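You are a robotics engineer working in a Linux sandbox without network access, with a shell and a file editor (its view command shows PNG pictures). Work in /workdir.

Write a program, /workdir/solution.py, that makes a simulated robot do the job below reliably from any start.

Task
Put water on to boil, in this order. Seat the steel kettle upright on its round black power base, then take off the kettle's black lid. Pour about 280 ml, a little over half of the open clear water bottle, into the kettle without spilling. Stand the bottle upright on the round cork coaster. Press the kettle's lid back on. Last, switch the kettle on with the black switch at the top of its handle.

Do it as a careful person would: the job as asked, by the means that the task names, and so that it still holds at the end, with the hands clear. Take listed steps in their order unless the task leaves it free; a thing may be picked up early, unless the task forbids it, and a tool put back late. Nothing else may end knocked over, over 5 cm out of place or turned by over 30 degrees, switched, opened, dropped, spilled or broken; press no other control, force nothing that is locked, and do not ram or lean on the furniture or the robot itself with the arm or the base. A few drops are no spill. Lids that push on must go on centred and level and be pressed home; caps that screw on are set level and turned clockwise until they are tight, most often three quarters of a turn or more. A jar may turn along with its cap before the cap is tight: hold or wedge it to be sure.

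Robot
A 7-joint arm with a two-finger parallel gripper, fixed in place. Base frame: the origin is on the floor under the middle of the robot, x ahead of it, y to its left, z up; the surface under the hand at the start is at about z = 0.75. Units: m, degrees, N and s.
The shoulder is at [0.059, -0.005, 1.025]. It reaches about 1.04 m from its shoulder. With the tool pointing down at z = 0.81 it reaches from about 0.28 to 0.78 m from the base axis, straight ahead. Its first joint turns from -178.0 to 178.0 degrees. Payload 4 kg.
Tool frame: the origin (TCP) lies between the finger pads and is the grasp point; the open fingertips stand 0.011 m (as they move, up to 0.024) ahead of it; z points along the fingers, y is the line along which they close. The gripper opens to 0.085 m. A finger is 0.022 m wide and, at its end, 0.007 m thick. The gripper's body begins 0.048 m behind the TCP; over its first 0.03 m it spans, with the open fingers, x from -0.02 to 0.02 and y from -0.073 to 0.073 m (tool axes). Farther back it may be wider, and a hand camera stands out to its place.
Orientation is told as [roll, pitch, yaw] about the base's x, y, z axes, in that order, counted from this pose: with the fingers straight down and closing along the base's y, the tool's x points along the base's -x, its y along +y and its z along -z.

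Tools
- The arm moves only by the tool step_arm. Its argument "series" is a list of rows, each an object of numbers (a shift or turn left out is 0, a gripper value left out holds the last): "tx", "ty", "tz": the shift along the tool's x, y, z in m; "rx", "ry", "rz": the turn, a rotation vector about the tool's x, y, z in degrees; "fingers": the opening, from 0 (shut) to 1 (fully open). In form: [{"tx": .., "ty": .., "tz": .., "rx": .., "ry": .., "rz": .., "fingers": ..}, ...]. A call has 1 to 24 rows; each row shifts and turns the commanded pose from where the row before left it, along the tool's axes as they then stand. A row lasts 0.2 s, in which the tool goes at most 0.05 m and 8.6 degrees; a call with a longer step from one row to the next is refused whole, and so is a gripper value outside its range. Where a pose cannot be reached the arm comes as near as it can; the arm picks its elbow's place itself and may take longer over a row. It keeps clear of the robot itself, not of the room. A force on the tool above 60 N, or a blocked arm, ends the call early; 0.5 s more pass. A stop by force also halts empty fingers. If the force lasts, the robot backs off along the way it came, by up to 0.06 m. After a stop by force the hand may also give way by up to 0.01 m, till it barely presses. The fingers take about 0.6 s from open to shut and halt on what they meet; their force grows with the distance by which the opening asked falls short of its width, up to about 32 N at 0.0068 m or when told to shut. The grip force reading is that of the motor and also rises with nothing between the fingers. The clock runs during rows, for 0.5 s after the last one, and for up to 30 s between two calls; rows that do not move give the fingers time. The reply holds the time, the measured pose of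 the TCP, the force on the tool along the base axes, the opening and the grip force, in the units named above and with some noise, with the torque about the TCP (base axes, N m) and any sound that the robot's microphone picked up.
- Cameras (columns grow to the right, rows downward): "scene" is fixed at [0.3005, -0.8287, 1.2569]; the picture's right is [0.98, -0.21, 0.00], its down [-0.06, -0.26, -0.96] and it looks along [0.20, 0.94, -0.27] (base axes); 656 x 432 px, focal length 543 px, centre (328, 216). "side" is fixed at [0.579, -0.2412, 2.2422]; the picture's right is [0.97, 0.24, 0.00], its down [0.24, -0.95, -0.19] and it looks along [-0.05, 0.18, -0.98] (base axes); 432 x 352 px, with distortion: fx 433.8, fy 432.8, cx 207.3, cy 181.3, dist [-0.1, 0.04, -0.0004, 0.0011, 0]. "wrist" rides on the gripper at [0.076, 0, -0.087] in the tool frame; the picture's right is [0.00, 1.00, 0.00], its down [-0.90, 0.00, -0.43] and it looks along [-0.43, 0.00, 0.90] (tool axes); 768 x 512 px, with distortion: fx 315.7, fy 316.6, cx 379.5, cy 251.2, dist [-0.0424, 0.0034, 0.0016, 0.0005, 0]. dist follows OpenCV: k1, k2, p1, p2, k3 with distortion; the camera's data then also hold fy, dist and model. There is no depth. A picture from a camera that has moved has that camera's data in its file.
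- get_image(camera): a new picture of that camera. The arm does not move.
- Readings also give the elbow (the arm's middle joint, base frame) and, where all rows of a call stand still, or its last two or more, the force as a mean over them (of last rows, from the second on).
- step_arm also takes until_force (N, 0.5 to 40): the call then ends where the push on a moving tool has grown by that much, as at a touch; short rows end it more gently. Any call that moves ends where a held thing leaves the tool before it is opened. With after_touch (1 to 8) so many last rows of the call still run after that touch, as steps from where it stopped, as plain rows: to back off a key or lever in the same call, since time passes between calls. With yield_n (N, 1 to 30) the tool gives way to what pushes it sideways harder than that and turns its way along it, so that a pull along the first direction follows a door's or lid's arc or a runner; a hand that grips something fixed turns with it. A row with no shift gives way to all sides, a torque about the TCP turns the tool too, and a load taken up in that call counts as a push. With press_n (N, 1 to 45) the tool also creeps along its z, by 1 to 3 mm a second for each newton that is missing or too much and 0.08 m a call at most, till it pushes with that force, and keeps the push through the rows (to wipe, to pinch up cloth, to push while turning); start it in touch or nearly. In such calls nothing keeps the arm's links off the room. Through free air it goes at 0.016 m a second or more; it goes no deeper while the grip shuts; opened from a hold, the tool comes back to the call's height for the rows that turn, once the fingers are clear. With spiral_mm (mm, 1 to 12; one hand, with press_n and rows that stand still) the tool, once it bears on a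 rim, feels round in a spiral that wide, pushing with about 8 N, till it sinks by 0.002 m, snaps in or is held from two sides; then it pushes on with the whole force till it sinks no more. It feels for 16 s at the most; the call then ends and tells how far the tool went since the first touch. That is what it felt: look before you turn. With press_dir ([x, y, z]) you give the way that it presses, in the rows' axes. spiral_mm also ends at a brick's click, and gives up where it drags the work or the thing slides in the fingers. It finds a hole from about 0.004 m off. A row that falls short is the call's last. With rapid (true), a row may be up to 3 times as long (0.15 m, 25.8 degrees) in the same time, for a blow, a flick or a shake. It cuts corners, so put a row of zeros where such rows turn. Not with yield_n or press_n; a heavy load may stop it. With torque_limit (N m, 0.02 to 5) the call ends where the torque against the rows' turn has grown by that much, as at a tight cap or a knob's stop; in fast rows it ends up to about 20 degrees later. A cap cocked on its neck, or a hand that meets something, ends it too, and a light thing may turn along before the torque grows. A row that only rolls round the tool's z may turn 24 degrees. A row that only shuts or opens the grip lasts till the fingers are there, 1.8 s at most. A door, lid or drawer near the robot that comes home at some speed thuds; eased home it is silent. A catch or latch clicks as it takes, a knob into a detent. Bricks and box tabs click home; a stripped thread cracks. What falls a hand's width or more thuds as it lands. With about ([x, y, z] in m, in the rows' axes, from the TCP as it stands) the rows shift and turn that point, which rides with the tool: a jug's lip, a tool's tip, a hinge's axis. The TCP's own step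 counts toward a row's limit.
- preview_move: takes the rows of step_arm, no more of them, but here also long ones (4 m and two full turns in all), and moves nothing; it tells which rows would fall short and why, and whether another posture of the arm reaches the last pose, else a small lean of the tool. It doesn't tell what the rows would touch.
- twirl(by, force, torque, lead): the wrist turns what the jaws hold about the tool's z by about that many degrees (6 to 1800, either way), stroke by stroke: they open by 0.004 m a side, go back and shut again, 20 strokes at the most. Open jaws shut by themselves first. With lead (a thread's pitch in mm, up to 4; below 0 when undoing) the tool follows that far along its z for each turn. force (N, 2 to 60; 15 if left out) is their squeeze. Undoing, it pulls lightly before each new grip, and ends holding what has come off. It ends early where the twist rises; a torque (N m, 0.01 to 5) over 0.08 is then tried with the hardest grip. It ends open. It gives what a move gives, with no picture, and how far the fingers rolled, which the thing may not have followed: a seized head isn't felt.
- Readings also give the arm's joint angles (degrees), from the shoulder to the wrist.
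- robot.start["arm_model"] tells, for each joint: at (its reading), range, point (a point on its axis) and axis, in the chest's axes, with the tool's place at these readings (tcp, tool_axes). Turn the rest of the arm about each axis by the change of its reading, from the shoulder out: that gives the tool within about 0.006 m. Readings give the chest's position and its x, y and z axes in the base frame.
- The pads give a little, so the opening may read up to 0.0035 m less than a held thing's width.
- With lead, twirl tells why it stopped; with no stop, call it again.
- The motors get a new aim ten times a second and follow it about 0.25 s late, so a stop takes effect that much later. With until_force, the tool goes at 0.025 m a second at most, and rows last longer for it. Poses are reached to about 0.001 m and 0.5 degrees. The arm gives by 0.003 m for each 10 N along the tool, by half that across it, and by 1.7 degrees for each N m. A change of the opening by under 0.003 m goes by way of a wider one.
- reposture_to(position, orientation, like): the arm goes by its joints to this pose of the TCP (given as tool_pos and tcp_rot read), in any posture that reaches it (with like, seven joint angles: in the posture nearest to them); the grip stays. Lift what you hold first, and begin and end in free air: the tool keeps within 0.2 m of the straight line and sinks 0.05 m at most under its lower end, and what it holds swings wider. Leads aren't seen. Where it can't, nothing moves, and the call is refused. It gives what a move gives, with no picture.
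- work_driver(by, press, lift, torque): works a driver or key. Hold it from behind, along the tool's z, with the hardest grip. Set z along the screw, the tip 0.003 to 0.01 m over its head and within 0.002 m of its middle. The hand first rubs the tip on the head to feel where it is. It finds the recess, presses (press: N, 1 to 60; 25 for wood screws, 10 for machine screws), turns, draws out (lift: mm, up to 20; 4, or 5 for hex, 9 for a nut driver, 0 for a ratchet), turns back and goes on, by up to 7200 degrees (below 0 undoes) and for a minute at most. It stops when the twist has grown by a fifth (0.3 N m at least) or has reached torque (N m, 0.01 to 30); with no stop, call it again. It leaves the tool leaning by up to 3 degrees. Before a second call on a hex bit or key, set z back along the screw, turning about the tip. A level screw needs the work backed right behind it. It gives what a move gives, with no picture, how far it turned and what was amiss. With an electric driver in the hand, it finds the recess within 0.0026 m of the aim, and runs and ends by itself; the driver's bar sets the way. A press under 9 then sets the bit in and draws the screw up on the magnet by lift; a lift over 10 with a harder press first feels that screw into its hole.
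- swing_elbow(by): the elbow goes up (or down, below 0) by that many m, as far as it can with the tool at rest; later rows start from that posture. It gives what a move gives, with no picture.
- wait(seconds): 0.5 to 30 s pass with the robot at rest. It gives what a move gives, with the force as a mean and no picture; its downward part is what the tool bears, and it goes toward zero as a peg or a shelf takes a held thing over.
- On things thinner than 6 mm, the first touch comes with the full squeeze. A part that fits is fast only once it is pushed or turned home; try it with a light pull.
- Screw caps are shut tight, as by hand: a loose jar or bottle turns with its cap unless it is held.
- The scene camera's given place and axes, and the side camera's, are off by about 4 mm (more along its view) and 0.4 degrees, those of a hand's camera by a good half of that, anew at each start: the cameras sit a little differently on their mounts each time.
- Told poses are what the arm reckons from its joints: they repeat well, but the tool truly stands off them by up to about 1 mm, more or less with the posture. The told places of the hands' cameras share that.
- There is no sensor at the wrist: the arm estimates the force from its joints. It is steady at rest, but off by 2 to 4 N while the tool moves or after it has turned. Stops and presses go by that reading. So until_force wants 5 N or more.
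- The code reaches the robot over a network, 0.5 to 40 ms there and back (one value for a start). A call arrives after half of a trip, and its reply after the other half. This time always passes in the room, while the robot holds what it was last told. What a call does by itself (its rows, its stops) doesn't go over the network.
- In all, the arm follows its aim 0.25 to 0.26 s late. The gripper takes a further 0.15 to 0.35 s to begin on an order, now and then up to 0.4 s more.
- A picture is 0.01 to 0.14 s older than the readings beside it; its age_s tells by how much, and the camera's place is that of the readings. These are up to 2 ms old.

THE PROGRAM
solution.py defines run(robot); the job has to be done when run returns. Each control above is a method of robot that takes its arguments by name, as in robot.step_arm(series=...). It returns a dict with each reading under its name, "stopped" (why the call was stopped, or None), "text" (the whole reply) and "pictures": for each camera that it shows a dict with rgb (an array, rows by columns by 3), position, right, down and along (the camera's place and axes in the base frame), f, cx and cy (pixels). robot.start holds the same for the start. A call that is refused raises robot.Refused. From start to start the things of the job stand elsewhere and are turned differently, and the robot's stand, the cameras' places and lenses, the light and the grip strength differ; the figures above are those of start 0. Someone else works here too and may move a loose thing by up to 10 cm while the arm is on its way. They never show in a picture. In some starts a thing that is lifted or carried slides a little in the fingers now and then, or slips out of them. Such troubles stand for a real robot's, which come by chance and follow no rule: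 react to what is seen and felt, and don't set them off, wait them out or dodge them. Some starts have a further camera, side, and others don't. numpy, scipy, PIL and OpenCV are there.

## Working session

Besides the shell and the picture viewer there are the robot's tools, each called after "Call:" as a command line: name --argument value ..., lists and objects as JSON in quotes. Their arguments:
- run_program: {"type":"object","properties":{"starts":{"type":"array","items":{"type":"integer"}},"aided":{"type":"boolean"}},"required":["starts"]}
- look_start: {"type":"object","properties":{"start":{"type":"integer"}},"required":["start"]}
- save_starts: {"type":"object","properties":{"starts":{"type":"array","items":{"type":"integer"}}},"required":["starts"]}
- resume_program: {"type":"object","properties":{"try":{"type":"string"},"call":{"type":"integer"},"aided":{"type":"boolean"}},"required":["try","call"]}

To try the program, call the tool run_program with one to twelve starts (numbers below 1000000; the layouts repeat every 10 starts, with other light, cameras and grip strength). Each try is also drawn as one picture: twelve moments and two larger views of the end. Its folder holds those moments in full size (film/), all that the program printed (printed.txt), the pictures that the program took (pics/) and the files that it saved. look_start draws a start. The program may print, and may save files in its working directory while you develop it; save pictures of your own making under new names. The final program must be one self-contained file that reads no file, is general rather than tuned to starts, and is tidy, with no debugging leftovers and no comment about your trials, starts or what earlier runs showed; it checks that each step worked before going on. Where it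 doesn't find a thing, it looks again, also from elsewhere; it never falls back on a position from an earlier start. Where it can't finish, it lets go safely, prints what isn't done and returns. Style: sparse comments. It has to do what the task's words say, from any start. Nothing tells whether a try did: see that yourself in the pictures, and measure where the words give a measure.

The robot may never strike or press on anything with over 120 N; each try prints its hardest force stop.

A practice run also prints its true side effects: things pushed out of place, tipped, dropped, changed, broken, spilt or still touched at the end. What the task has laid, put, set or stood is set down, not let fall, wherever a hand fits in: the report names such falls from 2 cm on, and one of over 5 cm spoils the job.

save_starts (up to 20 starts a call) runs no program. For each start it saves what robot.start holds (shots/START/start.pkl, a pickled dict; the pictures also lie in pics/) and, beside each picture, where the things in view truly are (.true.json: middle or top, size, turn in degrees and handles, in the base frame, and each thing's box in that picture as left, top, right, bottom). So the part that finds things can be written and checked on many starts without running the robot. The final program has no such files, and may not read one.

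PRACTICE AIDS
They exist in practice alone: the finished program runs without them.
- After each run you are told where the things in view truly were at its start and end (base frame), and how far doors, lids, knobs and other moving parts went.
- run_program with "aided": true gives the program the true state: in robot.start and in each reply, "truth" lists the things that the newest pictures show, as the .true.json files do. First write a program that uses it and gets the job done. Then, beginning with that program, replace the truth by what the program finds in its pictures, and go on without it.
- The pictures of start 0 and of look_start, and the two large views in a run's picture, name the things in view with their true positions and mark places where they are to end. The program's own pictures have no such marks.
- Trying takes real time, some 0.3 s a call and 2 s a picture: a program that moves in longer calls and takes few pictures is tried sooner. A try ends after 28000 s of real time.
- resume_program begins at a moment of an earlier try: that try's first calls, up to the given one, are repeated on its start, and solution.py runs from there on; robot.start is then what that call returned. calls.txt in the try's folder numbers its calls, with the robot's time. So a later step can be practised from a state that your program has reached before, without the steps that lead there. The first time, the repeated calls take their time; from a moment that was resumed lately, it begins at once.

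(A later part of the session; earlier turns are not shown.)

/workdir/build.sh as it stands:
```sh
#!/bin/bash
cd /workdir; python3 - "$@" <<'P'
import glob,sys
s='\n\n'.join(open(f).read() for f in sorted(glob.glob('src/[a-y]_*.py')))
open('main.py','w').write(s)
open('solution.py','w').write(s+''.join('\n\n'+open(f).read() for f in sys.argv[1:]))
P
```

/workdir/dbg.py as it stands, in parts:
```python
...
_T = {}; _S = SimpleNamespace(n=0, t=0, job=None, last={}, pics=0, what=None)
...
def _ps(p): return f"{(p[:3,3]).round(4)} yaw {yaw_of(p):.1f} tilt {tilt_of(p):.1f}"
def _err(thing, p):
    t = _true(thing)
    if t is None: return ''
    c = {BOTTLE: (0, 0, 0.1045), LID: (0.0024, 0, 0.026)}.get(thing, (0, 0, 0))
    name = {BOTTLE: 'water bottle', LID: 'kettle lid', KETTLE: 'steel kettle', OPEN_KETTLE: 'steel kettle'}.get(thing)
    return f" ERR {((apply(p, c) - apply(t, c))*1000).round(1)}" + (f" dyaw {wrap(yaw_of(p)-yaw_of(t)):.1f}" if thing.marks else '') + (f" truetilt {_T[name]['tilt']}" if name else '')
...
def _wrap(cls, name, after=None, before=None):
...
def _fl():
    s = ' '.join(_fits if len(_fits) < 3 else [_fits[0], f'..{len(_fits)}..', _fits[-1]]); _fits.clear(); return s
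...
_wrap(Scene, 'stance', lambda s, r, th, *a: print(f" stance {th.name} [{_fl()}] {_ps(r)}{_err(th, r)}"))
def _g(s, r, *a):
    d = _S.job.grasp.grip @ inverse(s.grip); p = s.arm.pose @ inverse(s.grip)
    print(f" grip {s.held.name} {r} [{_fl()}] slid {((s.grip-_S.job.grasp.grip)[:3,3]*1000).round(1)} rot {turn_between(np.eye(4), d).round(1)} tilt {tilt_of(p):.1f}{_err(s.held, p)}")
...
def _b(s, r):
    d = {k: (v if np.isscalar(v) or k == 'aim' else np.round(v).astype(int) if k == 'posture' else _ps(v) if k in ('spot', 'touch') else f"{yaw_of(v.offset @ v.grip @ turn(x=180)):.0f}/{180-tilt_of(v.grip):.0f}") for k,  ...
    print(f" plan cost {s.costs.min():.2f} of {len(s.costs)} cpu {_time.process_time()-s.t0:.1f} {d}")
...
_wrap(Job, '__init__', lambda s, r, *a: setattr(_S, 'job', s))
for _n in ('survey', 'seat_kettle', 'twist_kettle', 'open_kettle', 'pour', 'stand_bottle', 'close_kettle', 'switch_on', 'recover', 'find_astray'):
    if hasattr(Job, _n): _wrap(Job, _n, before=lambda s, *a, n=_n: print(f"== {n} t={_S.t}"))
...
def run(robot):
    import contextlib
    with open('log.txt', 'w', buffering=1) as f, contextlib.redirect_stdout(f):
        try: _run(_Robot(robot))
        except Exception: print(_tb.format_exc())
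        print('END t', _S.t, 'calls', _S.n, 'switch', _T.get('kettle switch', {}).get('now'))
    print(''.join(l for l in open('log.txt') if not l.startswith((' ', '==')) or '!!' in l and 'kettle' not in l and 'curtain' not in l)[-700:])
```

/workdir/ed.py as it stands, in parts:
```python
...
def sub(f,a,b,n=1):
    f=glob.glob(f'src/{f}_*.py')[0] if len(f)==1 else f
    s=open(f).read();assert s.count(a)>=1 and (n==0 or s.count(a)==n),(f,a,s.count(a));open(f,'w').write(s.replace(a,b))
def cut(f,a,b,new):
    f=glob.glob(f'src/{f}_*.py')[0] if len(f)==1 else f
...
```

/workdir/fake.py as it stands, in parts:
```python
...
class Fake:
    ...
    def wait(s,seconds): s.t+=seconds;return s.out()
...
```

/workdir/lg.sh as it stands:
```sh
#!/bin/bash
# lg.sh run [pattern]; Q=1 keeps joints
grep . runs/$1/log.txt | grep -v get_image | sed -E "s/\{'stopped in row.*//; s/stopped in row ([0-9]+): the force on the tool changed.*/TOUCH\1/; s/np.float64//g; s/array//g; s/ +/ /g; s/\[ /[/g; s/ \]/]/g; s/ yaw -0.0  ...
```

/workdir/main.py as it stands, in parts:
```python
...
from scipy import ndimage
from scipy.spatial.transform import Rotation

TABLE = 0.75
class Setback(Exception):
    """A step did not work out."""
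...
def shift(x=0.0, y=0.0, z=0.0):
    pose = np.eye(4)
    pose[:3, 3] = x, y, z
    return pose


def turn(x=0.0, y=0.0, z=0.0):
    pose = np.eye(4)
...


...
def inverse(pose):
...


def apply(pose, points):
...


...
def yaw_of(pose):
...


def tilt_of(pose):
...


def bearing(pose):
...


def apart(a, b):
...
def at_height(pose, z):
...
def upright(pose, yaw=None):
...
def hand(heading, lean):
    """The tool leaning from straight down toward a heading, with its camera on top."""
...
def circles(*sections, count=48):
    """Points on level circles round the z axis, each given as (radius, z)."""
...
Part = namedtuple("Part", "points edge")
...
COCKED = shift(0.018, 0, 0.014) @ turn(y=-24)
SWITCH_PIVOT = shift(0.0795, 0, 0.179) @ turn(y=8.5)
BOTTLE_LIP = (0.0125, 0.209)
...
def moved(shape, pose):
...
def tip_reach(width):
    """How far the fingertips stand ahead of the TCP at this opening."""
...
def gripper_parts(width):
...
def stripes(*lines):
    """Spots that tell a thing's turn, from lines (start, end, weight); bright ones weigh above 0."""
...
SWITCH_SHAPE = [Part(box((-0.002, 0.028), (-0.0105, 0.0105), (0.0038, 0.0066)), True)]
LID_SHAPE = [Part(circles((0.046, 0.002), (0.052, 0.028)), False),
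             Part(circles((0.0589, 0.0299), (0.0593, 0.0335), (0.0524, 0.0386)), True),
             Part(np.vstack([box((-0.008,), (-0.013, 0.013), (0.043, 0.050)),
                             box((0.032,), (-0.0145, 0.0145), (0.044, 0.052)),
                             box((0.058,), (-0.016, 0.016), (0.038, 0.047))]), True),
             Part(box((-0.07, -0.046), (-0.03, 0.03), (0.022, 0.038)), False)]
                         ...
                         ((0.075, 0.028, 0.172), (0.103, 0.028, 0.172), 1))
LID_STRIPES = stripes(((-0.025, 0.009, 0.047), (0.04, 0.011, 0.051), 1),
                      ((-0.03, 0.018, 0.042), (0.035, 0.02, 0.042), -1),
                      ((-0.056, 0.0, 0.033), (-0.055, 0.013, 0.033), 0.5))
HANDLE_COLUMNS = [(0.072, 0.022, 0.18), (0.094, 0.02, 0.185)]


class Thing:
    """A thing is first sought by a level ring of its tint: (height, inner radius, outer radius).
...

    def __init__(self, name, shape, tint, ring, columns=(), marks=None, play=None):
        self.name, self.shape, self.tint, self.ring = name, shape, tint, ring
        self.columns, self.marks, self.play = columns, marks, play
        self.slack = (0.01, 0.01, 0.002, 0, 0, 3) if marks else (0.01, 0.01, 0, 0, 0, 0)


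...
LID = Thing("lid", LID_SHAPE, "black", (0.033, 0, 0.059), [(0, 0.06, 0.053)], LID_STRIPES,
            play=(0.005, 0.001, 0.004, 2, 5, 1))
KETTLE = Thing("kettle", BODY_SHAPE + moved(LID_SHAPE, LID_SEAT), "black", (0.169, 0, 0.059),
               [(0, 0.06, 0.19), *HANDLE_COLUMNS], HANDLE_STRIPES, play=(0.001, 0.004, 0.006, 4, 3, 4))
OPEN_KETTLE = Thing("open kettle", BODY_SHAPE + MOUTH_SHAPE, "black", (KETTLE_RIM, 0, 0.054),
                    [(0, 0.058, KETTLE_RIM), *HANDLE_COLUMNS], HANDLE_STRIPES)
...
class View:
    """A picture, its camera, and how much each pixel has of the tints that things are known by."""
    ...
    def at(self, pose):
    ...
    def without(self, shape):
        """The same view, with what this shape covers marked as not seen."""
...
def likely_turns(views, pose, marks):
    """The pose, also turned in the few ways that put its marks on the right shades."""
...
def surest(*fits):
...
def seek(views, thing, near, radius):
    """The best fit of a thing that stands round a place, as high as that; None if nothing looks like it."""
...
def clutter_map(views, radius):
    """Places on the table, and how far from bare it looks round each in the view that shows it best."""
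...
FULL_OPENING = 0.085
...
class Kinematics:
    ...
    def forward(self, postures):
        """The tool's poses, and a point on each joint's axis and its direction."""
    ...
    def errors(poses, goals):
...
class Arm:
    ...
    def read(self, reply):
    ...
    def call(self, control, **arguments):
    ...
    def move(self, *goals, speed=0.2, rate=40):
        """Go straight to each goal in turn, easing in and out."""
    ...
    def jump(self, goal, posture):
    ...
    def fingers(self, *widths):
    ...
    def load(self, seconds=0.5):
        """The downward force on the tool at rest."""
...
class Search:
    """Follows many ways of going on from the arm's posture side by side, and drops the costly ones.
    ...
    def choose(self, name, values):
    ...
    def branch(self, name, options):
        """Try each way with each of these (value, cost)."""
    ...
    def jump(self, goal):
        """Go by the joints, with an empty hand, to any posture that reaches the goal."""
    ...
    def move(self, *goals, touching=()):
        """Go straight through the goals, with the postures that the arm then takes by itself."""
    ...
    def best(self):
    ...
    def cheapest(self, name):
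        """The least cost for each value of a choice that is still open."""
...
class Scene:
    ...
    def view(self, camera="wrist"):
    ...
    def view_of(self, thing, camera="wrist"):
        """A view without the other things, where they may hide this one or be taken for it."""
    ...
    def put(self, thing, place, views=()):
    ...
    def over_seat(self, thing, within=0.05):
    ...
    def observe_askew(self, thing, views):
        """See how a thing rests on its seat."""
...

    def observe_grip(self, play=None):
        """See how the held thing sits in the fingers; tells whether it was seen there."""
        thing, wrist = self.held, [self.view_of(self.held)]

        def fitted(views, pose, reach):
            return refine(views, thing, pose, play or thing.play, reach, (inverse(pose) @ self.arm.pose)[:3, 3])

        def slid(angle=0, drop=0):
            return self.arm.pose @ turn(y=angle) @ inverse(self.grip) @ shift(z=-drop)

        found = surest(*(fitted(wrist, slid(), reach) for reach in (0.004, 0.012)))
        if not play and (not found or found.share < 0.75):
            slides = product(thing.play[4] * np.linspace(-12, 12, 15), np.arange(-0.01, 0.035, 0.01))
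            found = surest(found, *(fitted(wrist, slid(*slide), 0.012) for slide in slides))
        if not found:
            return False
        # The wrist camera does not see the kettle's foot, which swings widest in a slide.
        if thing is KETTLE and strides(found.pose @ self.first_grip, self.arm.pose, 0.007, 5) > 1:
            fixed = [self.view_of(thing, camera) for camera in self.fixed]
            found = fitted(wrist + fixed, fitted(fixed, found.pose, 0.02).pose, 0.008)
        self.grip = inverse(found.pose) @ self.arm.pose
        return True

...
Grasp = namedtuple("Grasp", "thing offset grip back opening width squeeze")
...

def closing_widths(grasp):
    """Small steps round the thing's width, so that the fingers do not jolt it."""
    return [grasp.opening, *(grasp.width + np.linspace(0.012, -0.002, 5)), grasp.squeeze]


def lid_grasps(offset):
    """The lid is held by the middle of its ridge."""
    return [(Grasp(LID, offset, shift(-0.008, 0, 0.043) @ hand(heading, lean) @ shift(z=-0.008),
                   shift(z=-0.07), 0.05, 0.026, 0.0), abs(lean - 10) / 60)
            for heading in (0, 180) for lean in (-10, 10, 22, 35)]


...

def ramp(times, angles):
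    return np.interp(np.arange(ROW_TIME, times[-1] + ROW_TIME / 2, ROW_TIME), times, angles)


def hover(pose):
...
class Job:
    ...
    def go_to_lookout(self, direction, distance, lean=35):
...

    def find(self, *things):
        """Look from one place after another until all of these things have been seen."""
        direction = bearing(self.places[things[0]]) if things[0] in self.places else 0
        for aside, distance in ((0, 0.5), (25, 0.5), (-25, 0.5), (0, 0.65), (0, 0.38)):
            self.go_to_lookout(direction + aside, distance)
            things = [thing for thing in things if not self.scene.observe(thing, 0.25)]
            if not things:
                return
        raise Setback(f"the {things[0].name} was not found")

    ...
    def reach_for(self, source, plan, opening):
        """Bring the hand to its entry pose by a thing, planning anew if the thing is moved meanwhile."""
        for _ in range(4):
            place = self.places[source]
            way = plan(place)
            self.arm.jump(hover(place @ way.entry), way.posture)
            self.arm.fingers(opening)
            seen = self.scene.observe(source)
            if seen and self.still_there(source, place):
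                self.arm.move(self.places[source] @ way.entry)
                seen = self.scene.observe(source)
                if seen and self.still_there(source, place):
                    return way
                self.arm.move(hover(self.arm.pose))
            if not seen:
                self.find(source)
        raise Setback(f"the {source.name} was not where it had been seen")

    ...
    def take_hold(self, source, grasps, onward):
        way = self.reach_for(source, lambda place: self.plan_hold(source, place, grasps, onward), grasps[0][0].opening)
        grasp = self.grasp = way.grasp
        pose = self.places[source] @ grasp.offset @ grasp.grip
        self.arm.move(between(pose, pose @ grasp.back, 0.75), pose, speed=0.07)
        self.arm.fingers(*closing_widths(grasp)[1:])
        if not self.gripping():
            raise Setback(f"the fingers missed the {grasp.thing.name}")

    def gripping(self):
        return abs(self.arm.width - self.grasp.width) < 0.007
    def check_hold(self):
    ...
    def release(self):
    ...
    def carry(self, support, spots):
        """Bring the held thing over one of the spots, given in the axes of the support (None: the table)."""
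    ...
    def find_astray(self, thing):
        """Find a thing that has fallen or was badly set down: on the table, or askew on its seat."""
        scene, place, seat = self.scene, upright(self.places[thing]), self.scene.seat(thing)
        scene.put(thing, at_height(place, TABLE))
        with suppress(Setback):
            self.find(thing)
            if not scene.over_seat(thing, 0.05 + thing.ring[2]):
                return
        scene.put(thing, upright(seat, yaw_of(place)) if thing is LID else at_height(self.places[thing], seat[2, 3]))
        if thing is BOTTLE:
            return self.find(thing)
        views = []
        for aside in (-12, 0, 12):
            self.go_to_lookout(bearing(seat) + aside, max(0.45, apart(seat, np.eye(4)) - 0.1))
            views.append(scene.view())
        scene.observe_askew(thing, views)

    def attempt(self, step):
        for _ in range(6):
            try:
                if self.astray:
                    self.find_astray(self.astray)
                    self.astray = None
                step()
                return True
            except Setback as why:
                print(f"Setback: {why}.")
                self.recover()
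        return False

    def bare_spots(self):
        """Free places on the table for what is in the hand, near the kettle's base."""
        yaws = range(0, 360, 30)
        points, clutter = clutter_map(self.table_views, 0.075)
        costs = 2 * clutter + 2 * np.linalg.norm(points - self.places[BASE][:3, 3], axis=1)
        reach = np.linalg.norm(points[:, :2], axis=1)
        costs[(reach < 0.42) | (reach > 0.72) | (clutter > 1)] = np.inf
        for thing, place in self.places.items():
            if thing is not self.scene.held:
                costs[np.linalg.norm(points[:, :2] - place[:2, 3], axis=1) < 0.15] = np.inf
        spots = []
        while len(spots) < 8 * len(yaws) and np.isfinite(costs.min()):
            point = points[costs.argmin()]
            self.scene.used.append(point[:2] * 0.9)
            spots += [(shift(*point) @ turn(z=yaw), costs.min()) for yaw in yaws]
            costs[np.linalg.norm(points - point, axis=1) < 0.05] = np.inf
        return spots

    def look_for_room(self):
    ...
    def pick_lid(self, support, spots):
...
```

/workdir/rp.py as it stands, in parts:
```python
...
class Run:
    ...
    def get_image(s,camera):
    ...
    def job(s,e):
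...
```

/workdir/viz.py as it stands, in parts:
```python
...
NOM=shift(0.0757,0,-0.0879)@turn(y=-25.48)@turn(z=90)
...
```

```bash
cd /workdir && ./lg.sh 039_start139 '^ #|grip' | sed -n '4,11p' | cut -c1-110; tail -6 runs/039_start139/calls.txt; cat > solution.py <<'E'
import time, numpy as np
def run(robot):
    f = open('log.txt', 'w'); last = None
    def show(o):
        nonlocal last
        tr = o.get('truth'); tr = tr.get('things', tr) if isinstance(tr, dict) else tr
        l = [t for t in tr or [] if t['name'] == 'kettle lid']
        s = (l and (l[0]['centre'], l[0]['yaw'], l[0]['tilt']), o.get('gripper_width'), o.get('finger_force'))
        if s != last: print(o.get('t'), s, o.get('heard'), file=f)
        last = s
    for k in range(45):
        show(robot.get_image(camera='wrist')); time.sleep(.08)
    show(robot.wait(seconds=.5))
E
```

```text
 #7 t81.0 step3 p[.7451 -.0002 .9491] F[-1.4 -2.6 -.6] w0.0420/0 T[.756 -.006 .925]/151/0 
 #8 t83.8 step6 p[.7454 .0005 .9501] F[-.5 -.1 -.9] w0.0272/25 T[.755 -.006 .925]/151/0 
 grip lid [1v 1.00/105 1v 1.00/105] slid [.9 .7 1.3] rot [-. -. .7] tilt .5 ERR [2.5 .9 -.8] dyaw .7 tt 0
 #10 t87.2 step10 p[.7447 -.0005 1.0181] F[-1. -1.2 -.9] w0.0272/25 T[.755 -.007 .993]/151/0 pop 
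 grip lid [1v 1.00/126 1v 1.00/126] slid [.8 .8 1.2] rot [-.3 -.1 .7] tilt .7 ERR [1.9 1.2 -.6] dyaw .7 tt 0
 #12 t88.5 step3 p[.7447 -.0005 1.0184] F[-.8 -1.1 -1.2] w0.0272/26 T[.755 -.007 .993]/151/0 
 #13 t90.0 step5 p[.7074 .0819 1.0185] F[-1.7 -1.8 -.4] w0.0272/26 T[.718 .075 .994]/151/1 
 #14 t92.1 step8 p[.645 .2294 1.019] F[-.9 -2.1 -.1] w0.0240/2 T[.709 .246 .818]/126/72 thud 
52 87.2 s get_image
53 88.5 s step_arm
54 90.0 s step_arm
55 92.1 s step_arm
56 93.2 s step_arm
57 94.8 s wait
```

Call:
resume_program --try "039_start139" --call 54 --aided true

```text
start 139: the program ran to its end; ended at 96 s after 46 calls; force stops 0; side effects: kettle/cap is still touched; picture: runs/040_start139/film.png
truly, at the start (base frame, m): steel kettle middle [0.602, 0.217, 0.839], turned 93.0 degrees; kettle base top [0.754, -0.004, 0.763], turned 105.0 degrees; water bottle middle [0.75, -0.208, 0.854], turned -138.0 degrees; coaster top [0.301, -0.099, 0.756], turned -85.0 degrees; kettle switch middle [0.598, 0.283, 0.93], turned to 0.0 degrees (shut 0.0, open 14.0)
truly, at the end (base frame, m): steel kettle middle [0.733, 0.006, 0.852], turned 151.0 degrees; water bottle middle [0.75, -0.208, 0.854], turned -138.0 degrees; coaster top [0.301, -0.099, 0.756], turned -85.0 degrees; kettle switch middle [0.675, 0.037, 0.943], turned to -0.0 degrees (shut 0.0, open 14.0); kettle lid middle [0.717, 0.075, 0.993], turned 151.0 degrees; kettle base middle [0.754, -0.004, 0.761], turned -178.0 degrees; kettle cord middle [0.821, 0.016, 0.765]; bottle cap middle [0.59, -0.16, 0.757], turned -90.0 degrees; kettle plug middle [0.968, -0.122, 0.781], turned -90.0 degrees; white curtain middle [0.949, 0.136, 1.351], its own corners [[0.934, 0.487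, 0.752], [1.019, -0.249, 0.751], [0.971, -0.163, 1.964], [0.929, 0.449, 1.965]], 5% lying open
truly, parts that move: kettle switch turns from 0 (shut) to 14 (open) degrees: 0 at the start, 0 to 0 on the way, -0 at the end
```

```bash
cd /workdir && head -30 runs/040_start139/log.txt; tail -1 runs/040_start139/log.txt
```

```text
None (([0.717, 0.075, 0.993], 151.0, 2), None, None) None
95.6 (([0.717, 0.075, 0.993], 151.0, 2), 0.0272, 25.5) None
95.6 (([0.717, 0.075, 0.993], 151.0, 2), 0.0272, 25.5) None
```

```bash
cd /workdir && cat ed.py && cat > p1.py <<'E'
from ed import *
sub('b','LID_SHAPE = [Part(circles((0.046, 0.002), (0.052, 0.028)), False),','LID_SHAPE = [Part(circles((0.037, 0.0), (0.052, 0.028)), False),')
sub('b','SWITCH_PIVOT =','OVERTURNED = shift(z=0.049) @ turn(x=180)\nSWITCH_PIVOT =')
sub('b','''LID_STRIPES = stripes(((-0.025, 0.009, 0.047), (0.04, 0.011, 0.051), 1),
                      ((-0.03, 0.018, 0.042), (0.035, 0.02, 0.042), -1),
                      ((-0.056, 0.0, 0.033), (-0.055, 0.013, 0.033), 0.5))
''','''LID_STRIPES = stripes(((-0.025, 0.009, 0.047), (0.04, 0.011, 0.051), 1),
                      ((-0.03, 0.018, 0.042), (0.035, 0.02, 0.042), -1),
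                      ((-0.056, 0.0, 0.033), (-0.055, 0.013, 0.033), 0.5))
NOTCH_STRIPES = stripes(((-0.055, 0.0, 0.016), (-0.052, 0.022, 0.016), 1),
                        ((-0.044, 0.034, 0.016), (-0.036, 0.043, 0.016), -1))
''')
sub('b','''KETTLE = Thing("kettle"''','''OVERTURNED_LID = Thing("overturned lid", moved(LID_SHAPE[1:] + LID_SHAPE[:1], OVERTURNED), "black",
                       (0.017, 0, 0.059), marks=NOTCH_STRIPES, tilt=8)
KETTLE = Thing("kettle"''')
sub('b','marks=None, play=None):','marks=None, play=None, tilt=0):')
sub('b','(0.01, 0.01, 0.002, 0, 0, 3) if','(0.01, 0.01, 0.002, tilt, tilt, 3) if')
sub('f','''    def observe_grip(''','''    def observe_overturned(self, views):
        """Tells whether the lid lies upside down on the table, and notes where."""
        near = at_height(upright(self.places[LID]), TABLE)
        found = seek(views, OVERTURNED_LID, near, 0.3)
        if not found or surest(seek(views, LID, near, 0.3), found) is not found:
            return False
        self.put(LID, likely_turns(views, found.pose, OVERTURNED_LID.marks)[1] @ OVERTURNED, views)
        return True

    def observe_grip(''')
sub('g','shift(-0.008, 0, 0.043)','shift(0.002, 0, 0.043)')
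sub('g','''    return [grasp.opening, *(grasp.width + np.linspace(0.012, -0.002, 5)), grasp.squeeze]''',
'''    return [grasp.opening, *np.minimum(grasp.width + np.linspace(0.012, -0.002, 5), FULL_OPENING), grasp.squeeze]''')
sub('g','''

def closing_widths''','''
# The cone under the lid is too steep to lift it by, but a light hold there slides it along.
CONE_GRASPS = [(Grasp(LID, np.eye(4), shift(z=0.006) @ turn(x=180) @ hand(heading, lean) @ shift(ahead, 0, -0.013),
                      turn(y=-lean) @ shift(z=-0.06) @ turn(y=lean), FULL_OPENING, 0.081, 0.073), 0.0)
               for heading in range(0, 360, 30) for lean, ahead in ((0, 0), (30, 0.008))]


def closing_widths''')
sub('g','''def ramp(''','''def lever_site(lid):
    """The place under an overturned lid, headed away from the widest gap beside its ridge."""
    return at_height(upright(lid @ shift(z=0.032) @ turn(z=180 + 53 * np.sign(lid[2, 1])) @ turn(x=180)), TABLE)


def lever_poses(roll):
    """One open finger slides under the edge of an overturned lid and raises it until it tips over."""
    arc = [(0.055 - 0.097 * np.cos(angle), 0.097 * np.sin(angle)) for angle in np.radians(np.linspace(4.5, 95, 7))]
    return [shift(x, 0, z) @ hand(0, 56) @ shift(FULL_OPENING / 2, 0, -tip_reach(FULL_OPENING)) @ turn(z=roll)
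            for x, z in [(-0.08, 0.06), (-0.08, 0.0076), *arc, (0.1, 0.1)]]


def ramp(''')
sub('g','''    def find(self, *things):''','''    def look_round(self, thing, short):
        """Views of a thing's place from three sides."""
        place, views = self.places[thing], []
        for aside in (-12, 0, 12):
            self.go_to_lookout(bearing(place) + aside, max(0.42, apart(place, np.eye(4)) - short))
            views.append(self.scene.view() if self.scene.over_seat(thing) else self.scene.view_of(thing))
        return views

    def find(self, *things):''')
sub('g','''            raise Setback(f"the fingers missed the {grasp.thing.name}")
''','''            raise Setback(f"the fingers missed the {grasp.thing.name}")
        return way
''')
sub('g','''        raise Setback(f"the {source.name} was not where it had been seen")''','''        self.astray = source
        raise Setback(f"the {source.name} was not where it had been seen")''')
sub('g','''        scene.put(thing, at_height(place, TABLE))
        with suppress(Setback):''','''        scene.put(thing, at_height(place, TABLE))
        if thing is LID:
            self.right_lid()
        with suppress(Setback):''')
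sub('g','''        views = []
        for aside in (-12, 0, 12):
            self.go_to_lookout(bearing(seat) + aside, max(0.45, apart(seat, np.eye(4)) - 0.1))
            views.append(scene.view())
        scene.observe_askew(thing, views)
''','''        scene.observe_askew(thing, self.look_round(thing, 0.1))

    def right_lid(self):
        """If the lid lies upside down, lever it over, if need be after sliding it to where there is room."""
        for _ in range(6):
            views = self.look_round(LID, 0.2)
            if not self.scene.observe_overturned(views):
                return
            clutter = NearestNDInterpolator(*clutter_map(self.table_views + views, 0.07))
            try:
                self.lever_lid(clutter)
            except OutOfReach:
                self.slide_lid(clutter)
        raise Setback("the lid lies upside down")

    def plan_lever(self, sites, clutter):
        strip = [(x, 0, 0) for x in (-0.12, -0.06, 0.07, 0.14)]
        costs = [clutter(apply(site, strip)).max() for site in sites]
        search = self.search()
        search.width = FULL_OPENING
        search.branch("site", [(index, 2 * cost) for index, cost in enumerate(costs) if cost < 1])
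        search.branch("poses", [(lever_poses(roll), 0) for roll in (-90, 90)])
        search.choose("poses", [sites[way.site] @ way.poses for way in search.ways])
        search.jump(lambda way: hover(way.poses[0]))
        search.move(lambda way: way.poses[1], lambda way: way.poses[-1], touching=[LID])
        return search

    def lever_lid(self, clutter):
        site = lever_site(self.places[LID])
        way = self.plan_lever([site], clutter).best()
        self.arm.jump(hover(way.poses[0]), way.posture)
        self.arm.fingers(FULL_OPENING)
        self.arm.move(*way.poses, hover(way.poses[-1]), speed=0.07)
        self.scene.put(LID, site @ shift(0.13))

    def slide_lid(self, clutter):
        def slid(pose, site):
            return sites[site] @ inverse(lever_site(self.places[LID])) @ pose

        def onward(search):
            search.branch("site", options)
            search.move(lambda way: slid(way.pose, way.site))

        here, sites = lever_site(self.places[LID]), [site for site, _ in self.bare_spots(20)]
        options = [(site, cost + 2 * clutter(np.linspace(here, sites[site], 8)[:, :3, 3]).mean())
                   for site, cost in self.plan_lever(sites, clutter).cheapest("site").items()]
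        way = self.take_hold(LID, CONE_GRASPS, onward)
        self.arm.move(slid(self.arm.pose, way.site), speed=0.05, rate=25)
        self.scene.put(LID, slid(self.places[LID], way.site))
        self.release()
        self.arm.move(hover(self.arm.pose))
''')
sub('g','def bare_spots(self):','def bare_spots(self, count=8):')
sub('g','len(spots) < 8 * len(yaws)','len(spots) < count * len(yaws)')
sub('a','from scipy.spatial','from scipy.interpolate import NearestNDInterpolator\nfrom scipy.spatial')
E
python3 p1.py; cat > e8.py <<'E'
def exp(job, robot):
    arm, sc = job.arm, job.scene
    job.grasp = sc.held = None; _S.what = 'kettle lid'
    arm.fingers(.05); arm.move(hover(arm.pose))
    sc.put(LID, shift(*arm.pose[:2, 3], TABLE))
    job.look_for_room()
    job.astray = LID
    job.attempt(lambda: None)
E
python3 - <<'E'
s=open('/workdir/dbg.py').read()
s=s.replace("'recover', 'find_astray')","'recover', 'find_astray', 'lever_lid', 'slide_lid')").replace("'entry', 'cost')","'entry', 'cost', 'poses')")
s=s.replace("def _g(s, r, *a):","""_wrap(Scene, 'observe_overturned', lambda s, r, *a: print(f" overturned {r} [{' '.join(_fits)}] {_fl() and ''}{_ps(s.places[LID] @ OVERTURNED)}{_err(LID, s.places[LID])}"))
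def _g(s, r, *a):""")
open('/workdir/dbg.py','w').write(s)
E
python3 mkexp.py 029_start139 55 e8.py
```

```text
import glob
def sub(f,a,b,n=1):
    f=glob.glob(f'src/{f}_*.py')[0] if len(f)==1 else f
    s=open(f).read();assert s.count(a)>=1 and (n==0 or s.count(a)==n),(f,a,s.count(a));open(f,'w').write(s.replace(a,b))
def cut(f,a,b,new):
    f=glob.glob(f'src/{f}_*.py')[0] if len(f)==1 else f
    s=open(f).read();i=s.index(a);j=s.index(b,i+1) if b else len(s);open(f,'w').write(s[:i]+new+s[j:])
```

Call:
resume_program --try "039_start139" --call 57 --aided true

```text
start 139: the program ran to its end; ended at 110 s after 18 calls; force stops 0; side effects: none; picture: runs/041_start139/film.png
truly, at the start (base frame, m): steel kettle middle [0.602, 0.217, 0.839], turned 93.0 degrees; kettle base top [0.754, -0.004, 0.763], turned 105.0 degrees; water bottle middle [0.75, -0.208, 0.854], turned -138.0 degrees; coaster top [0.301, -0.099, 0.756], turned -85.0 degrees; kettle switch middle [0.598, 0.283, 0.93], turned to 0.0 degrees (shut 0.0, open 14.0)
truly, at the end (base frame, m): steel kettle middle [0.733, 0.006, 0.852], turned 151.0 degrees; water bottle middle [0.75, -0.208, 0.854], turned -138.0 degrees; coaster top [0.301, -0.099, 0.756], turned -85.0 degrees; kettle switch middle [0.675, 0.037, 0.943], turned to -0.0 degrees (shut 0.0, open 14.0)
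truly, parts that move: kettle switch turns from 0 (shut) to 14 (open) degrees: 0 at the start, 0 to 0 on the way, -0 at the end
END t 109.6 calls 18 switch -0.0
```

```bash
cd /workdir && W=210 ./lg.sh 041_start139 | grep -v 'repo0\|cpu .0' | tail -n +4 | head -50
```

```text
 !! kettle lid moved [.45 .353 .778] -> [.437 .367 .776] tilt 0 yaw 145.0
 #6 t98.2 step5 p[.6448 .229 1.0697] F[-2.1 -2.1 -1.1] w0.0503/0 T[.437 .367 .776]/145/0 
== find_astray t=102.0
 overturned False [3v .62/110 3v .79/113 3v .67/97 3v .62/108 3v .72/118 3v .75/136 3v .94/135 3v .70/121 3v .58/94 3v .71/101] [.6448 .229 .799] yaw -180.0 tilt 180.0 ERR [210.2 -138. .] dyaw -145.0 tt 0
 obs lid [1v .00/0 ..13.. 1v .96/43] [.442 .3668 .75] yaw 146.2 ERR [3. 1.1 .] dyaw 1.2 tt 0
END t 109.6 calls 18 switch -.0
```

Call:
resume_program --try "029_start139" --call 55 --aided true

```text
start 139: the program ran to its end; ended at 157 s after 50 calls; force stops 0; side effects: none; picture: runs/042_start139/film.png
truly, at the start (base frame, m): steel kettle middle [0.602, 0.217, 0.839], turned 93.0 degrees; kettle base top [0.754, -0.004, 0.763], turned 105.0 degrees; water bottle middle [0.75, -0.208, 0.854], turned -138.0 degrees; coaster top [0.301, -0.099, 0.756], turned -85.0 degrees; kettle switch middle [0.598, 0.283, 0.93], turned to 0.0 degrees (shut 0.0, open 14.0)
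truly, at the end (base frame, m): steel kettle middle [0.734, 0.006, 0.852], turned 151.0 degrees; water bottle middle [0.75, -0.208, 0.854], turned -138.0 degrees; coaster top [0.301, -0.099, 0.756], turned -85.0 degrees; kettle switch middle [0.676, 0.038, 0.943], turned to -0.0 degrees (shut 0.0, open 14.0); white curtain middle [0.949, 0.136, 1.351], its own corners [[0.934, 0.487, 0.752], [1.019, -0.249, 0.751], [0.971, -0.163, 1.964], [0.929, 0.449, 1.965]], 5% lying open
truly, parts that move: kettle switch turns from 0 (shut) to 14 (open) degrees: 0 at the start, 0 to 0 on the way, -0 at the end
Setback: no safe way within reach was found.
Setback: no safe way within reach was found.
Setback: no safe way within reach was found.
Setback: no safe way within reach was found.
Setback: no safe way within reach was found.
Setback: no safe way within reach was found.
END t 157.1 calls 50 switch -0.0
```

```bash
cd /workdir && W=210 ./lg.sh 042_start139 | grep -v 'repo0\|cpu .0' | tail -n +4 | head -50
```

```text
== find_astray t=105.4
 overturned [3v .71/84 3v .76/97 3v .58/80 3v .74/107 3v .70/97 3v .44/63 3v .50/72 3v .59/86 3v .49/71 3v .64/91] [.7955 .1095 .75] yaw -40.7 tilt 3.7 ERR [4.8 -.2 -.2] dyaw -178.7 tt 172
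== lever_lid t=110.6
== slide_lid t=110.6
Setback: no safe way within reach was found.
== recover t=110.6
 #15 t113.2 step3 p[.4092 .2555 1.1995] F[-.3 -1.1 -.4] w0.0500/0 T[.794 .108 .773]/-42/172 
== find_astray t=113.2
 overturned [3v .71/110 3v .87/114 3v .76/106 3v .78/114 3v .80/126 3v .56/86 3v .63/82 3v .58/83 3v .60/83 3v .45/65] [.799 .1083 .75] yaw -42.0 tilt 6.4 ERR [4.8 .3 .1] dyaw 180.0 tt 172
== lever_lid t=120.1
== slide_lid t=120.1
Setback: no safe way within reach was found.
== recover t=120.1
 #22 t122.5 step3 p[.5705 .2047 1.1998] F[-.3 . -.2] w0.0500/0 T[.794 .108 .773]/-42/172 
== find_astray t=122.5
 overturned [3v .77/120 3v .90/120 3v .79/113 3v .84/137 3v .84/140 3v .60/93 3v .63/83 3v .60/85 3v .63/110 3v .48/71] [.7989 .1084 .75] yaw -40.9 tilt 5.5 ERR [4.8 . .1] dyaw -178.9 tt 172
== lever_lid t=128.8
== slide_lid t=128.8
Setback: no safe way within reach was found.
== recover t=128.8
 #29 t131.2 step3 p[.5664 .2053 1.1998] F[-1.1 -.7 -1.1] w0.0500/0 T[.794 .108 .773]/-42/172 
== find_astray t=131.2
 overturned [3v .77/120 3v .89/119 3v .80/113 3v .81/118 3v .82/132 3v .62/95 3v .64/85 3v .64/90 3v .61/84 3v .64/112] [.7992 .1081 .75] yaw -40.8 tilt 6.0 ERR [4.9 -.2 .1] dyaw -178.8 tt 172
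== lever_lid t=137.5
== slide_lid t=137.5
Setback: no safe way within reach was found.
== recover t=137.5
 #36 t140.8 step3 p[.5662 .2056 1.1995] F[-1.2 . .] w0.0500/0 T[.794 .108 .773]/-42/172 
== find_astray t=140.8
 overturned [3v .74/114 3v .91/121 3v .78/112 3v .80/117 3v .82/131 3v .59/91 3v .61/79 3v .62/87 3v .63/109 3v .48/69] [.7987 .1078 .75] yaw -42.0 tilt 6.4 ERR [4.6 -.1 .1] dyaw 180.0 tt 172
== lever_lid t=146.7
== slide_lid t=146.7
Setback: no safe way within reach was found.
== recover t=146.7
 #43 t150.0 step3 p[.5663 .2057 1.1998] F[-1. -.7 -.9] w0.0500/0 T[.794 .108 .773]/-42/172 
== find_astray t=150.0
 overturned [3v .73/113 3v .89/118 3v .78/112 3v .78/114 3v .82/130 3v .59/92 3v .63/82 3v .68/96 3v .64/112 3v .49/73] [.7986 .1087 .75] yaw -42.0 tilt 5.7 ERR [4.2 -.2 .1] dyaw -180.0 tt 172
== lever_lid t=154.7
== slide_lid t=154.7
Setback: no safe way within reach was found.
== recover t=154.7
 #50 t157.1 step3 p[.5664 .2059 1.2002] F[-.1 -.8 -.6] w0.0500/0 T[.794 .108 .773]/-42/172 
END t 157.1 calls 50 switch -.0
```

```bash
cd /workdir && cat > t40.py <<'E'
from rp import *
import traceback
r=Run('029_start139');e=[e for e in r.log if e['n']<=55][-1];j=r.job(e);sc=j.scene;sc.held=None
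fs=sorted(glob.glob('runs/042_start139/pics/*wrist.png'))
def V(f):
    v=View(load(f));return v.at(v.told@sc.errors['wrist']).without(moved(gripper_parts(.05),v.told@inverse(NOM)))
j.table_views=[V(fs[1])];views=[V(f).without(moved(OPEN_KETTLE.shape,sc.places[OPEN_KETTLE])) for f in fs[2:5]]
sc.put(LID,shift(.7,.2,TABLE));print(sc.observe_overturned(views))
j.arm.posture=np.array([21,-6,-2,94,2,57,-4.]);j.arm.pose=j.arm.kinematics.forward(j.arm.posture[None])[0][0]
P,C=clutter_map(j.table_views+views,.07);cl=NearestNDInterpolator(P,C)
for x in np.arange(.9,.25,-.04): print(f'{x:.2f}',''.join('#' if c>8 else '+' if c>1 else str(int(c*10)) for c in cl([(x,y,.75) for y in np.arange(.6,-.4,-.028)])))
old=Search.keep
def keep(s,i): print(sys._getframe(1).f_code.co_name,len(s.ways),'->',len(i),end='; ');old(s,i)
Search.keep=keep
print(yaw_of(lever_site(sc.places[LID])))
for f in (j.lever_lid,j.slide_lid):
    t=time.time()
    try: f(cl)
    except Exception as x: print(repr(x),time.time()-t)
E
python3 t40.py
```

```text
True
0.90 ++++++++++99+++++++##########+++++++
0.86 #######++2222+++++##########++++++++
0.82 ########+6224+++++##########++++++++
0.78 ########++224+++###########++++++844
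0.74 ########++223+++#######++++++++++444
0.70 ########++12233+++#####++758++++3332
0.66 ########++2111334++###++8+++++54333+
0.62 ########++21111115+++++5++++++++++++
0.58 ########++111111111125++++++++++++++
0.54 ########++111111111118++++++++++++++
0.50 +#####++71111111111128++++++++++++++
0.46 +++5555411111111111122++++++8+++++++
0.42 +++22222111113#22#44277#######++++++
0.38 +++22222222112#++4++77+########+++++
0.34 +++222222223#+4#####7++########+++++
0.30 +++2################7++#############
0.26 ++##################+++#############
86.30234888365845
OutOfReach('there was no site to choose') 0.00035881996154785156
branch 1 -> 80; branch 80 -> 160; jump 160 -> 828; jump 828 -> 723; move 723 -> 503; move 503 -> 503; branch 1 -> 24; jump 24 -> 26; jump 26 -> 26; move 26 -> 0; OutOfReach('no safe way within reach was found') 0.5484797954559326
```

```bash
cd /workdir && python3 - <<'E'
from ed import *
sub('g','turn(y=-lean) @ shift(z=-0.06) @ turn(y=lean), FULL','turn(y=-lean) @ shift(z=-0.09) @ turn(y=lean), FULL')
sub('g','((0, 0), (30, 0.008))','((0, 0), (25, 0.008), (45, 0.009))')
E
./build.sh; python3 t40.py | tail -1; sed -i 's/job.attempt(lambda: None)/job.find_astray(LID)/' e8.py; python3 mkexp.py 029_start139 55 e8.py
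```

```text
branch 1 -> 80; branch 80 -> 160; jump 160 -> 828; jump 828 -> 723; move 723 -> 503; move 503 -> 503; branch 1 -> 36; jump 36 -> 56; jump 56 -> 56; move 56 -> 9; move 9 -> 9; branch 9 -> 288; move 288 -> 35; AttributeError("'Run' object has no attribute 'reposture_to'") 0.7454335689544678
```

Call:
resume_program --try "029_start139" --call 55 --aided true

```text
start 139: the program ran to its end; ended at 231 s after 74 calls; force stops 0; side effects: none; picture: runs/043_start139/film.png
truly, at the start (base frame, m): steel kettle middle [0.602, 0.217, 0.839], turned 93.0 degrees; kettle base top [0.754, -0.004, 0.763], turned 105.0 degrees; water bottle middle [0.75, -0.208, 0.854], turned -138.0 degrees; coaster top [0.301, -0.099, 0.756], turned -85.0 degrees; kettle switch middle [0.598, 0.283, 0.93], turned to 0.0 degrees (shut 0.0, open 14.0)
truly, at the end (base frame, m): steel kettle middle [0.734, 0.006, 0.852], turned 151.0 degrees; water bottle middle [0.75, -0.208, 0.854], turned -138.0 degrees; coaster top [0.301, -0.099, 0.756], turned -85.0 degrees; kettle switch middle [0.676, 0.038, 0.943], turned to -0.0 degrees (shut 0.0, open 14.0); kettle lid middle [0.551, 0.314, 0.776], turned 34.0 degrees
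truly, parts that move: kettle switch turns from 0 (shut) to 14 (open) degrees: 0 at the start, 0 to 0 on the way, -0 at the end
END t 231.1 calls 74 switch -0.0
```

```bash
cd /workdir && W=170 ./lg.sh 043_start139 | grep -v 'repo0\|cpu .0\|!!' | sed 's/overturned\(.*\)\[3v[^]]*\]/over\1/' | tail -n +5 | head -50
```

```text
 over  [.7955 .1094 .75] yaw -40.5 tilt 3.3 ERR [4.7 -.1 -.1] 
== lever_lid t=110.6
== slide_lid t=110.6
 plan cost 9.13 of 30 cpu .2 {grasp: -180/135, , site: 219}
 #16 t117.1 step1 p[.802 .1112 1.07] F[-.2 -1.8 .7] w0.0852/0 T[.794 .108 .773]/-42/172 
 obs lid [1v .82/71 3v .78/135] [.7977 .1098 .7989] yaw 139.5 tilt 176.7 ERR [4. .1 -.1] dyaw -178.5 tt 172
 #18 t119.9 step7 p[.8004 .1126 .8989] F[.4 -.6 -.9] w0.0852/0 T[.794 .108 .773]/-42/172 
 obs lid [1v .88/115 3v .83/217] [.7977 .1091 .7989] yaw 139.5 tilt 176.7 ERR [4.1 -.6 -.1] dyaw -178.5 tt 172
 #20 t121.4 step4 p[.8 .111 .8758] F[1.3 -.3 .8] w0.0852/0 T[.794 .108 .773]/-42/172 
 #21 t123.3 step7 p[.7965 .1106 .8079] F[.1 -.8 .3] w0.0852/0 T[.794 .108 .773]/-42/172 
 #22 t126.8 step6 p[.797 .111 .8117] F[-.2 -.6 4.2] w0.0772/10 T[.796 .108 .773]/-42/172 
 #23 t132.1 step24 p[.5912 .209 .8124] F[1.9 -2.7 5.3] w0.0763/8 T[.591 .206 .773]/-40/172 
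 #24 t136.2 step18 p[.4388 .2813 .8133] F[3. -2.7 8.6] w0.0760/7 T[.441 .276 .775]/-38/165 
 #25 t139.4 step6 p[.4388 .2811 .8143] F[. -1.7 .5] w0.0852/0 T[.444 .275 .773]/-38/172 
 #26 t141.7 step9 p[.4422 .2823 .8994] F[.1 -2. -.4] w0.0852/0 T[.444 .275 .773]/-38/172 
 #27 t143.7 step7 p[.4417 .283 1.0702] F[.9 -.6 -.3] w0.0852/0 T[.444 .275 .773]/-38/172 
 over  [.4465 .2767 .75] yaw -38.3 tilt 6.5 ERR [2.9 
== lever_lid t=151.8
== slide_lid t=151.8
 plan cost .96 of 1885 cpu 1.1 {grasp: -180/180, , site: 63}
 #35 t159.1 step1 p[.4377 .2907 1.0707] F[-2.8 -1.9 -.2] w0.0852/0 T[.444 .275 .773]/-38/172 
 obs lid [1v 1.00/93 3v .99/221] [.4424 .2809 .7987] yaw 141.5 tilt 173.5 ERR [1.9 2. .1] dyaw 179.5 tt 172
 #37 t161.1 step7 p[.4359 .29 .8947] F[-3.3 -2. -.8] w0.0852/0 T[.444 .275 .773]/-38/172 
 obs lid [1v .98/155 3v .99/311] [.4418 .2803 .7987] yaw 142.3 tilt 173.5 ERR [1.3 1.4 .1] dyaw -179.7 tt 172
 #39 t162.6 step4 p[.437 .287 .8726] F[-1.9 -2. .1] w0.0852/0 T[.444 .275 .773]/-38/172 
 #40 t164.5 step7 p[.4419 .2811 .805] F[-3.3 -.8 .4] w0.0852/0 T[.444 .275 .773]/-38/172 
 #41 t167.6 step6 p[.4421 .2821 .8087] F[-4.1 -1.7 4.5] w0.0763/7 T[.446 .276 .773]/-38/172 
 #42 t172.1 step20 p[.5465 .1452 .8087] F[-4.8 .3 6.2] w0.0763/7 T[.55 .14 .773]/-38/172 
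 #43 t175.0 step6 p[.5466 .1451 .8103] F[-3.5 -1. -1.] w0.0828/0 T[.55 .14 .773]/-38/172 
 #44 t178.1 step9 p[.5405 .1519 .8941] F[-2.2 -1. -1.4] w0.0852/0 T[.55 .14 .773]/-38/172 
 #45 t180.0 step7 p[.5405 .1516 1.0706] F[-3.1 -2.6 -.9] w0.0852/0 T[.55 .14 .773]/-38/172 
 over  [.5531 .1409 .75] yaw -38.1 tilt 6.5 ERR [3.5 1.5 .1] dya
== lever_lid t=186.7
 plan cost 1.16 of 20 cpu .1 {site: 0, }
 #53 t196.2 step1 p[.5508 .0772 1.0692] F[-3.9 -8.4 2.1] w0.0852/0 T[.55 .14 .773]/-38/172 
 #54 t200.3 step18 p[.5513 .0772 .8514] F[-3.6 -8.5 2.5] w0.0852/0 T[.55 .14 .773]/-38/172 
 #55 t202.8 step6 p[.551 .0763 .7998] F[-3.1 -6.7 2.9] w0.0852/0 T[.55 .14 .773]/-38/172 
 #56 t204.3 step5 p[.5521 .1157 .7994] F[-4.6 -7.9 2.4] w0.0852/0 T[.55 .14 .773]/-38/172 
 #57 t205.6 step4 p[.551 .1207 .8234] F[-4.3 -6.6 2.4] w0.0852/0 T[.551 .147 .781]/-37/158 
 #58 t207.0 step4 p[.552 .1327 .8464] F[-4.1 -7.5 3.6] w0.0852/0 T[.551 .157 .791]/-32/144 
 #59 t208.3 step4 p[.552 .1498 .8661] F[-2.6 -8. 3.1] w0.0852/0 T[.551 .171 .8]/-27/130 
 #60 t209.6 step4 p[.5526 .1704 .8788] F[-3.1 -7.5 3.6] w0.0852/0 T[.551 .187 .805]/-21/121 
 #61 t210.9 step4 p[.5533 .1952 .8865] F[-4.1 -7.5 2.1] w0.0852/0 T[.552 .202 .81]/-11/106 
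 #62 t212.2 step4 p[.5525 .221 .8887] F[-3.4 -8.3 4.3] w0.0852/0 T[.553 .305 .792]/31/11 
 #63 t213.8 step5 p[.554 .2572 .8911] F[-5. -8.8 2.] w0.0852/0 T[.551 .314 .776]/34/0 
 #64 t217.3 step15 p[.5547 .257 1.0698] F[-4.2 -7.2 1.9] w0.0852/0 T[.551 .314 .776]/34/0 
 over False  [.5539 .2724 .799] yaw -90.8 tilt 180.0 ERR [2.9 -39.2 .] dyaw
 obs lid [1v .00/0 ..10.. 1v .98/62] [.5515 .3147 .75] yaw 33.9 ERR [2.4 2. .] dyaw -.1 tt 0
END t 231.1 calls 74 switch -.0
```

```bash
cd /workdir && python3 - <<'E'
import re,glob,numpy as np
for f in sorted(glob.glob('runs/*/log.txt')):
    for l in open(f):
        m=re.search(r'!! (.*) moved \[(.*)\] -> \[(.*)\]',l)
        if m and 'lid' not in m.group(1) and 'switch' not in m.group(1):
            a,b=(np.array(m.group(i).split(),float) for i in (2,3))
            if np.linalg.norm(a-b)>.02: print(f[5:-8],l.strip()[:110])
from ed import *
cut('g','    def right_lid(self):','    def attempt(','''    def right_lid(self):
        """If the lid lies upside down, lever it over, if need be after sliding it to where there is room."""
        for _ in range(6):
            views = self.look_round(LID, 0.2)
            if not self.scene.observe_overturned(views):
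                return
            self.table_views = self.table_views + views
            try:
                self.lever_lid()
            except OutOfReach:
                self.slide_lid()
        raise Setback("the lid lies upside down")

    def plan_lever(self, sites, room):
        clutter = NearestNDInterpolator(*clutter_map(self.table_views, room))
        costs = [clutter(apply(site, [(x, 0, 0) for x in (-0.12, -0.06, 0.09, 0.18)])).max() for site in sites]
        search = self.search()
        search.width = FULL_OPENING
        search.branch("site", [(index, 2 * cost) for index, cost in enumerate(costs) if cost < 1])
        search.branch("poses", [(lever_poses(roll), 0) for roll in (-90, 90)])
        search.choose("poses", [sites[way.site] @ way.poses for way in search.ways])
        search.jump(lambda way: hover(way.poses[0]))
        search.move(lambda way: way.poses[1], lambda way: way.poses[-1], touching=[LID])
        return search

    def lever_lid(self):
        site = lever_site(self.places[LID])
        way = self.plan_lever([site], 0.06).best()
        self.arm.jump(hover(way.poses[0]), way.posture)
        self.arm.fingers(FULL_OPENING)
        self.arm.move(*way.poses, hover(way.poses[-1]), speed=0.07)
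        self.scene.put(LID, site @ shift(0.17))

    def slide_lid(self):
        def slid(pose, site):
            return sites[site] @ inverse(lever_site(self.places[LID])) @ pose

        def onward(search):
            search.branch("site", options)
            search.move(lambda way: slid(way.pose, way.site))

        here, sites = lever_site(self.places[LID]), [site for site, _ in self.bare_spots(20)]
        clutter = NearestNDInterpolator(*clutter_map(self.table_views, 0.06))
        options = [(site, cost + 2 * clutter(np.linspace(here, sites[site], 8)[:, :3, 3]).mean())
                   for site, cost in self.plan_lever(sites, 0.085).cheapest("site").items()]
        way = self.take_hold(LID, CONE_GRASPS, onward)
        self.arm.move(slid(self.arm.pose, way.site), speed=0.05, rate=25)
        self.scene.put(LID, slid(self.places[LID], way.site))
        self.release()
        self.arm.move(hover(self.arm.pose))

''')
sub('g','shift(z=0.006) @ turn(x=180)','shift(z=0.008) @ turn(x=180)')
sub('g','FULL_OPENING, 0.081, 0.073)','FULL_OPENING, 0.082, 0.074)')
E
for r in runs/029_start1{20,27,33,41,42,44,45,46,48}; do echo $r $(grep -A12 '== pour' $r/log.txt | grep -m1 -o '#[0-9]*') $(grep -m1 -B40 '== pour' $r/log.txt | grep 'observe lid' | tail -1 | grep -o '\] \[.*yaw [-0-9.]* t' | cut -c1-45); done
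```

```text
runs/029_start120 #84 ] [0.4634 0.1682 0.75 ] yaw -30.1 tilt 0.0 E
runs/029_start127 #93 ] [0.5748 0.0845 0.75 ] yaw -59.5 tilt 0.0 E
runs/029_start133 #90 ] [0.5759 0.0004 0.75 ] yaw -179.9 tilt 0.0
runs/029_start141 #80 ] [ 0.7165 -0.0284 0.75 ] yaw 149.7 tilt 0.
runs/029_start142 #75 ] [ 0.4917 -0.0566 0.75 ] yaw 89.7 tilt 0.0
runs/029_start144 #71 ] [0.5757 0.1393 0.75 ] yaw 60.2 tilt 0.0 ER
runs/029_start145 #88 ] [0.6319 0.1126 0.75 ] yaw 150.8 tilt 0.0 E
runs/029_start146 #87 ] [0.4916 0.1132 0.75 ] yaw 149.9 tilt 0.0 E
runs/029_start148 #92 ] [0.6872 0.0841 0.75 ] yaw -149.7 tilt 0.0
```

```bash
cd /workdir && cat > x1.py <<'E'
def _run(robot):
    job = Job(robot); arm, sc = job.arm, job.scene
    rng = np.random.default_rng(int(robot.start['pictures']['wrist']['f'] * 1000))
    for step in (job.survey, job.seat_kettle): job.attempt(step)
    for k in range(4):
        done = []
        def step():
            if done: return print('FOUND', _ps(sc.places[LID]), _err(LID, sc.places[LID]))
            spots = job.look_for_room()
            job.pick_lid(None, spots)
            arm.move(at_height(arm.pose, 1.02))
            job.carry(None, spots)
            done.append(1)
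            lean = 180 - tilt_of(arm.pose)
            with suppress(Setback): arm.move(arm.pose @ turn(y=rng.uniform(-35, -50) if arm.pose[2, 0] < .3 else rng.uniform(35, 50)), rate=35)
            a = rng.uniform(0, 6.28); d = arm.pose[:3, :3].T @ np.array([np.cos(a), np.sin(a), 0]) * .03
            row = dict(tx=d[0], ty=d[1], tz=d[2], fingers=.6)
            arm.call(robot.step_arm, series=[row] * 2)
            arm.load(2); sc.view(); print('DROP', _T['kettle lid']['centre'], _T['kettle lid']['tilt'])
            job.check_hold()
        if not job.attempt(step): return print('FAILED')
    print('closed', job.attempt(job.close_kettle))
E
sed -i 's/\[-700:\])/[-int(_N):])/; s/^_T = {}/_N = 700; _T = {}/' dbg.py; echo "_N = 60" >> x1.py; ./build.sh dbg.py x1.py
```

```text
(no output)
```

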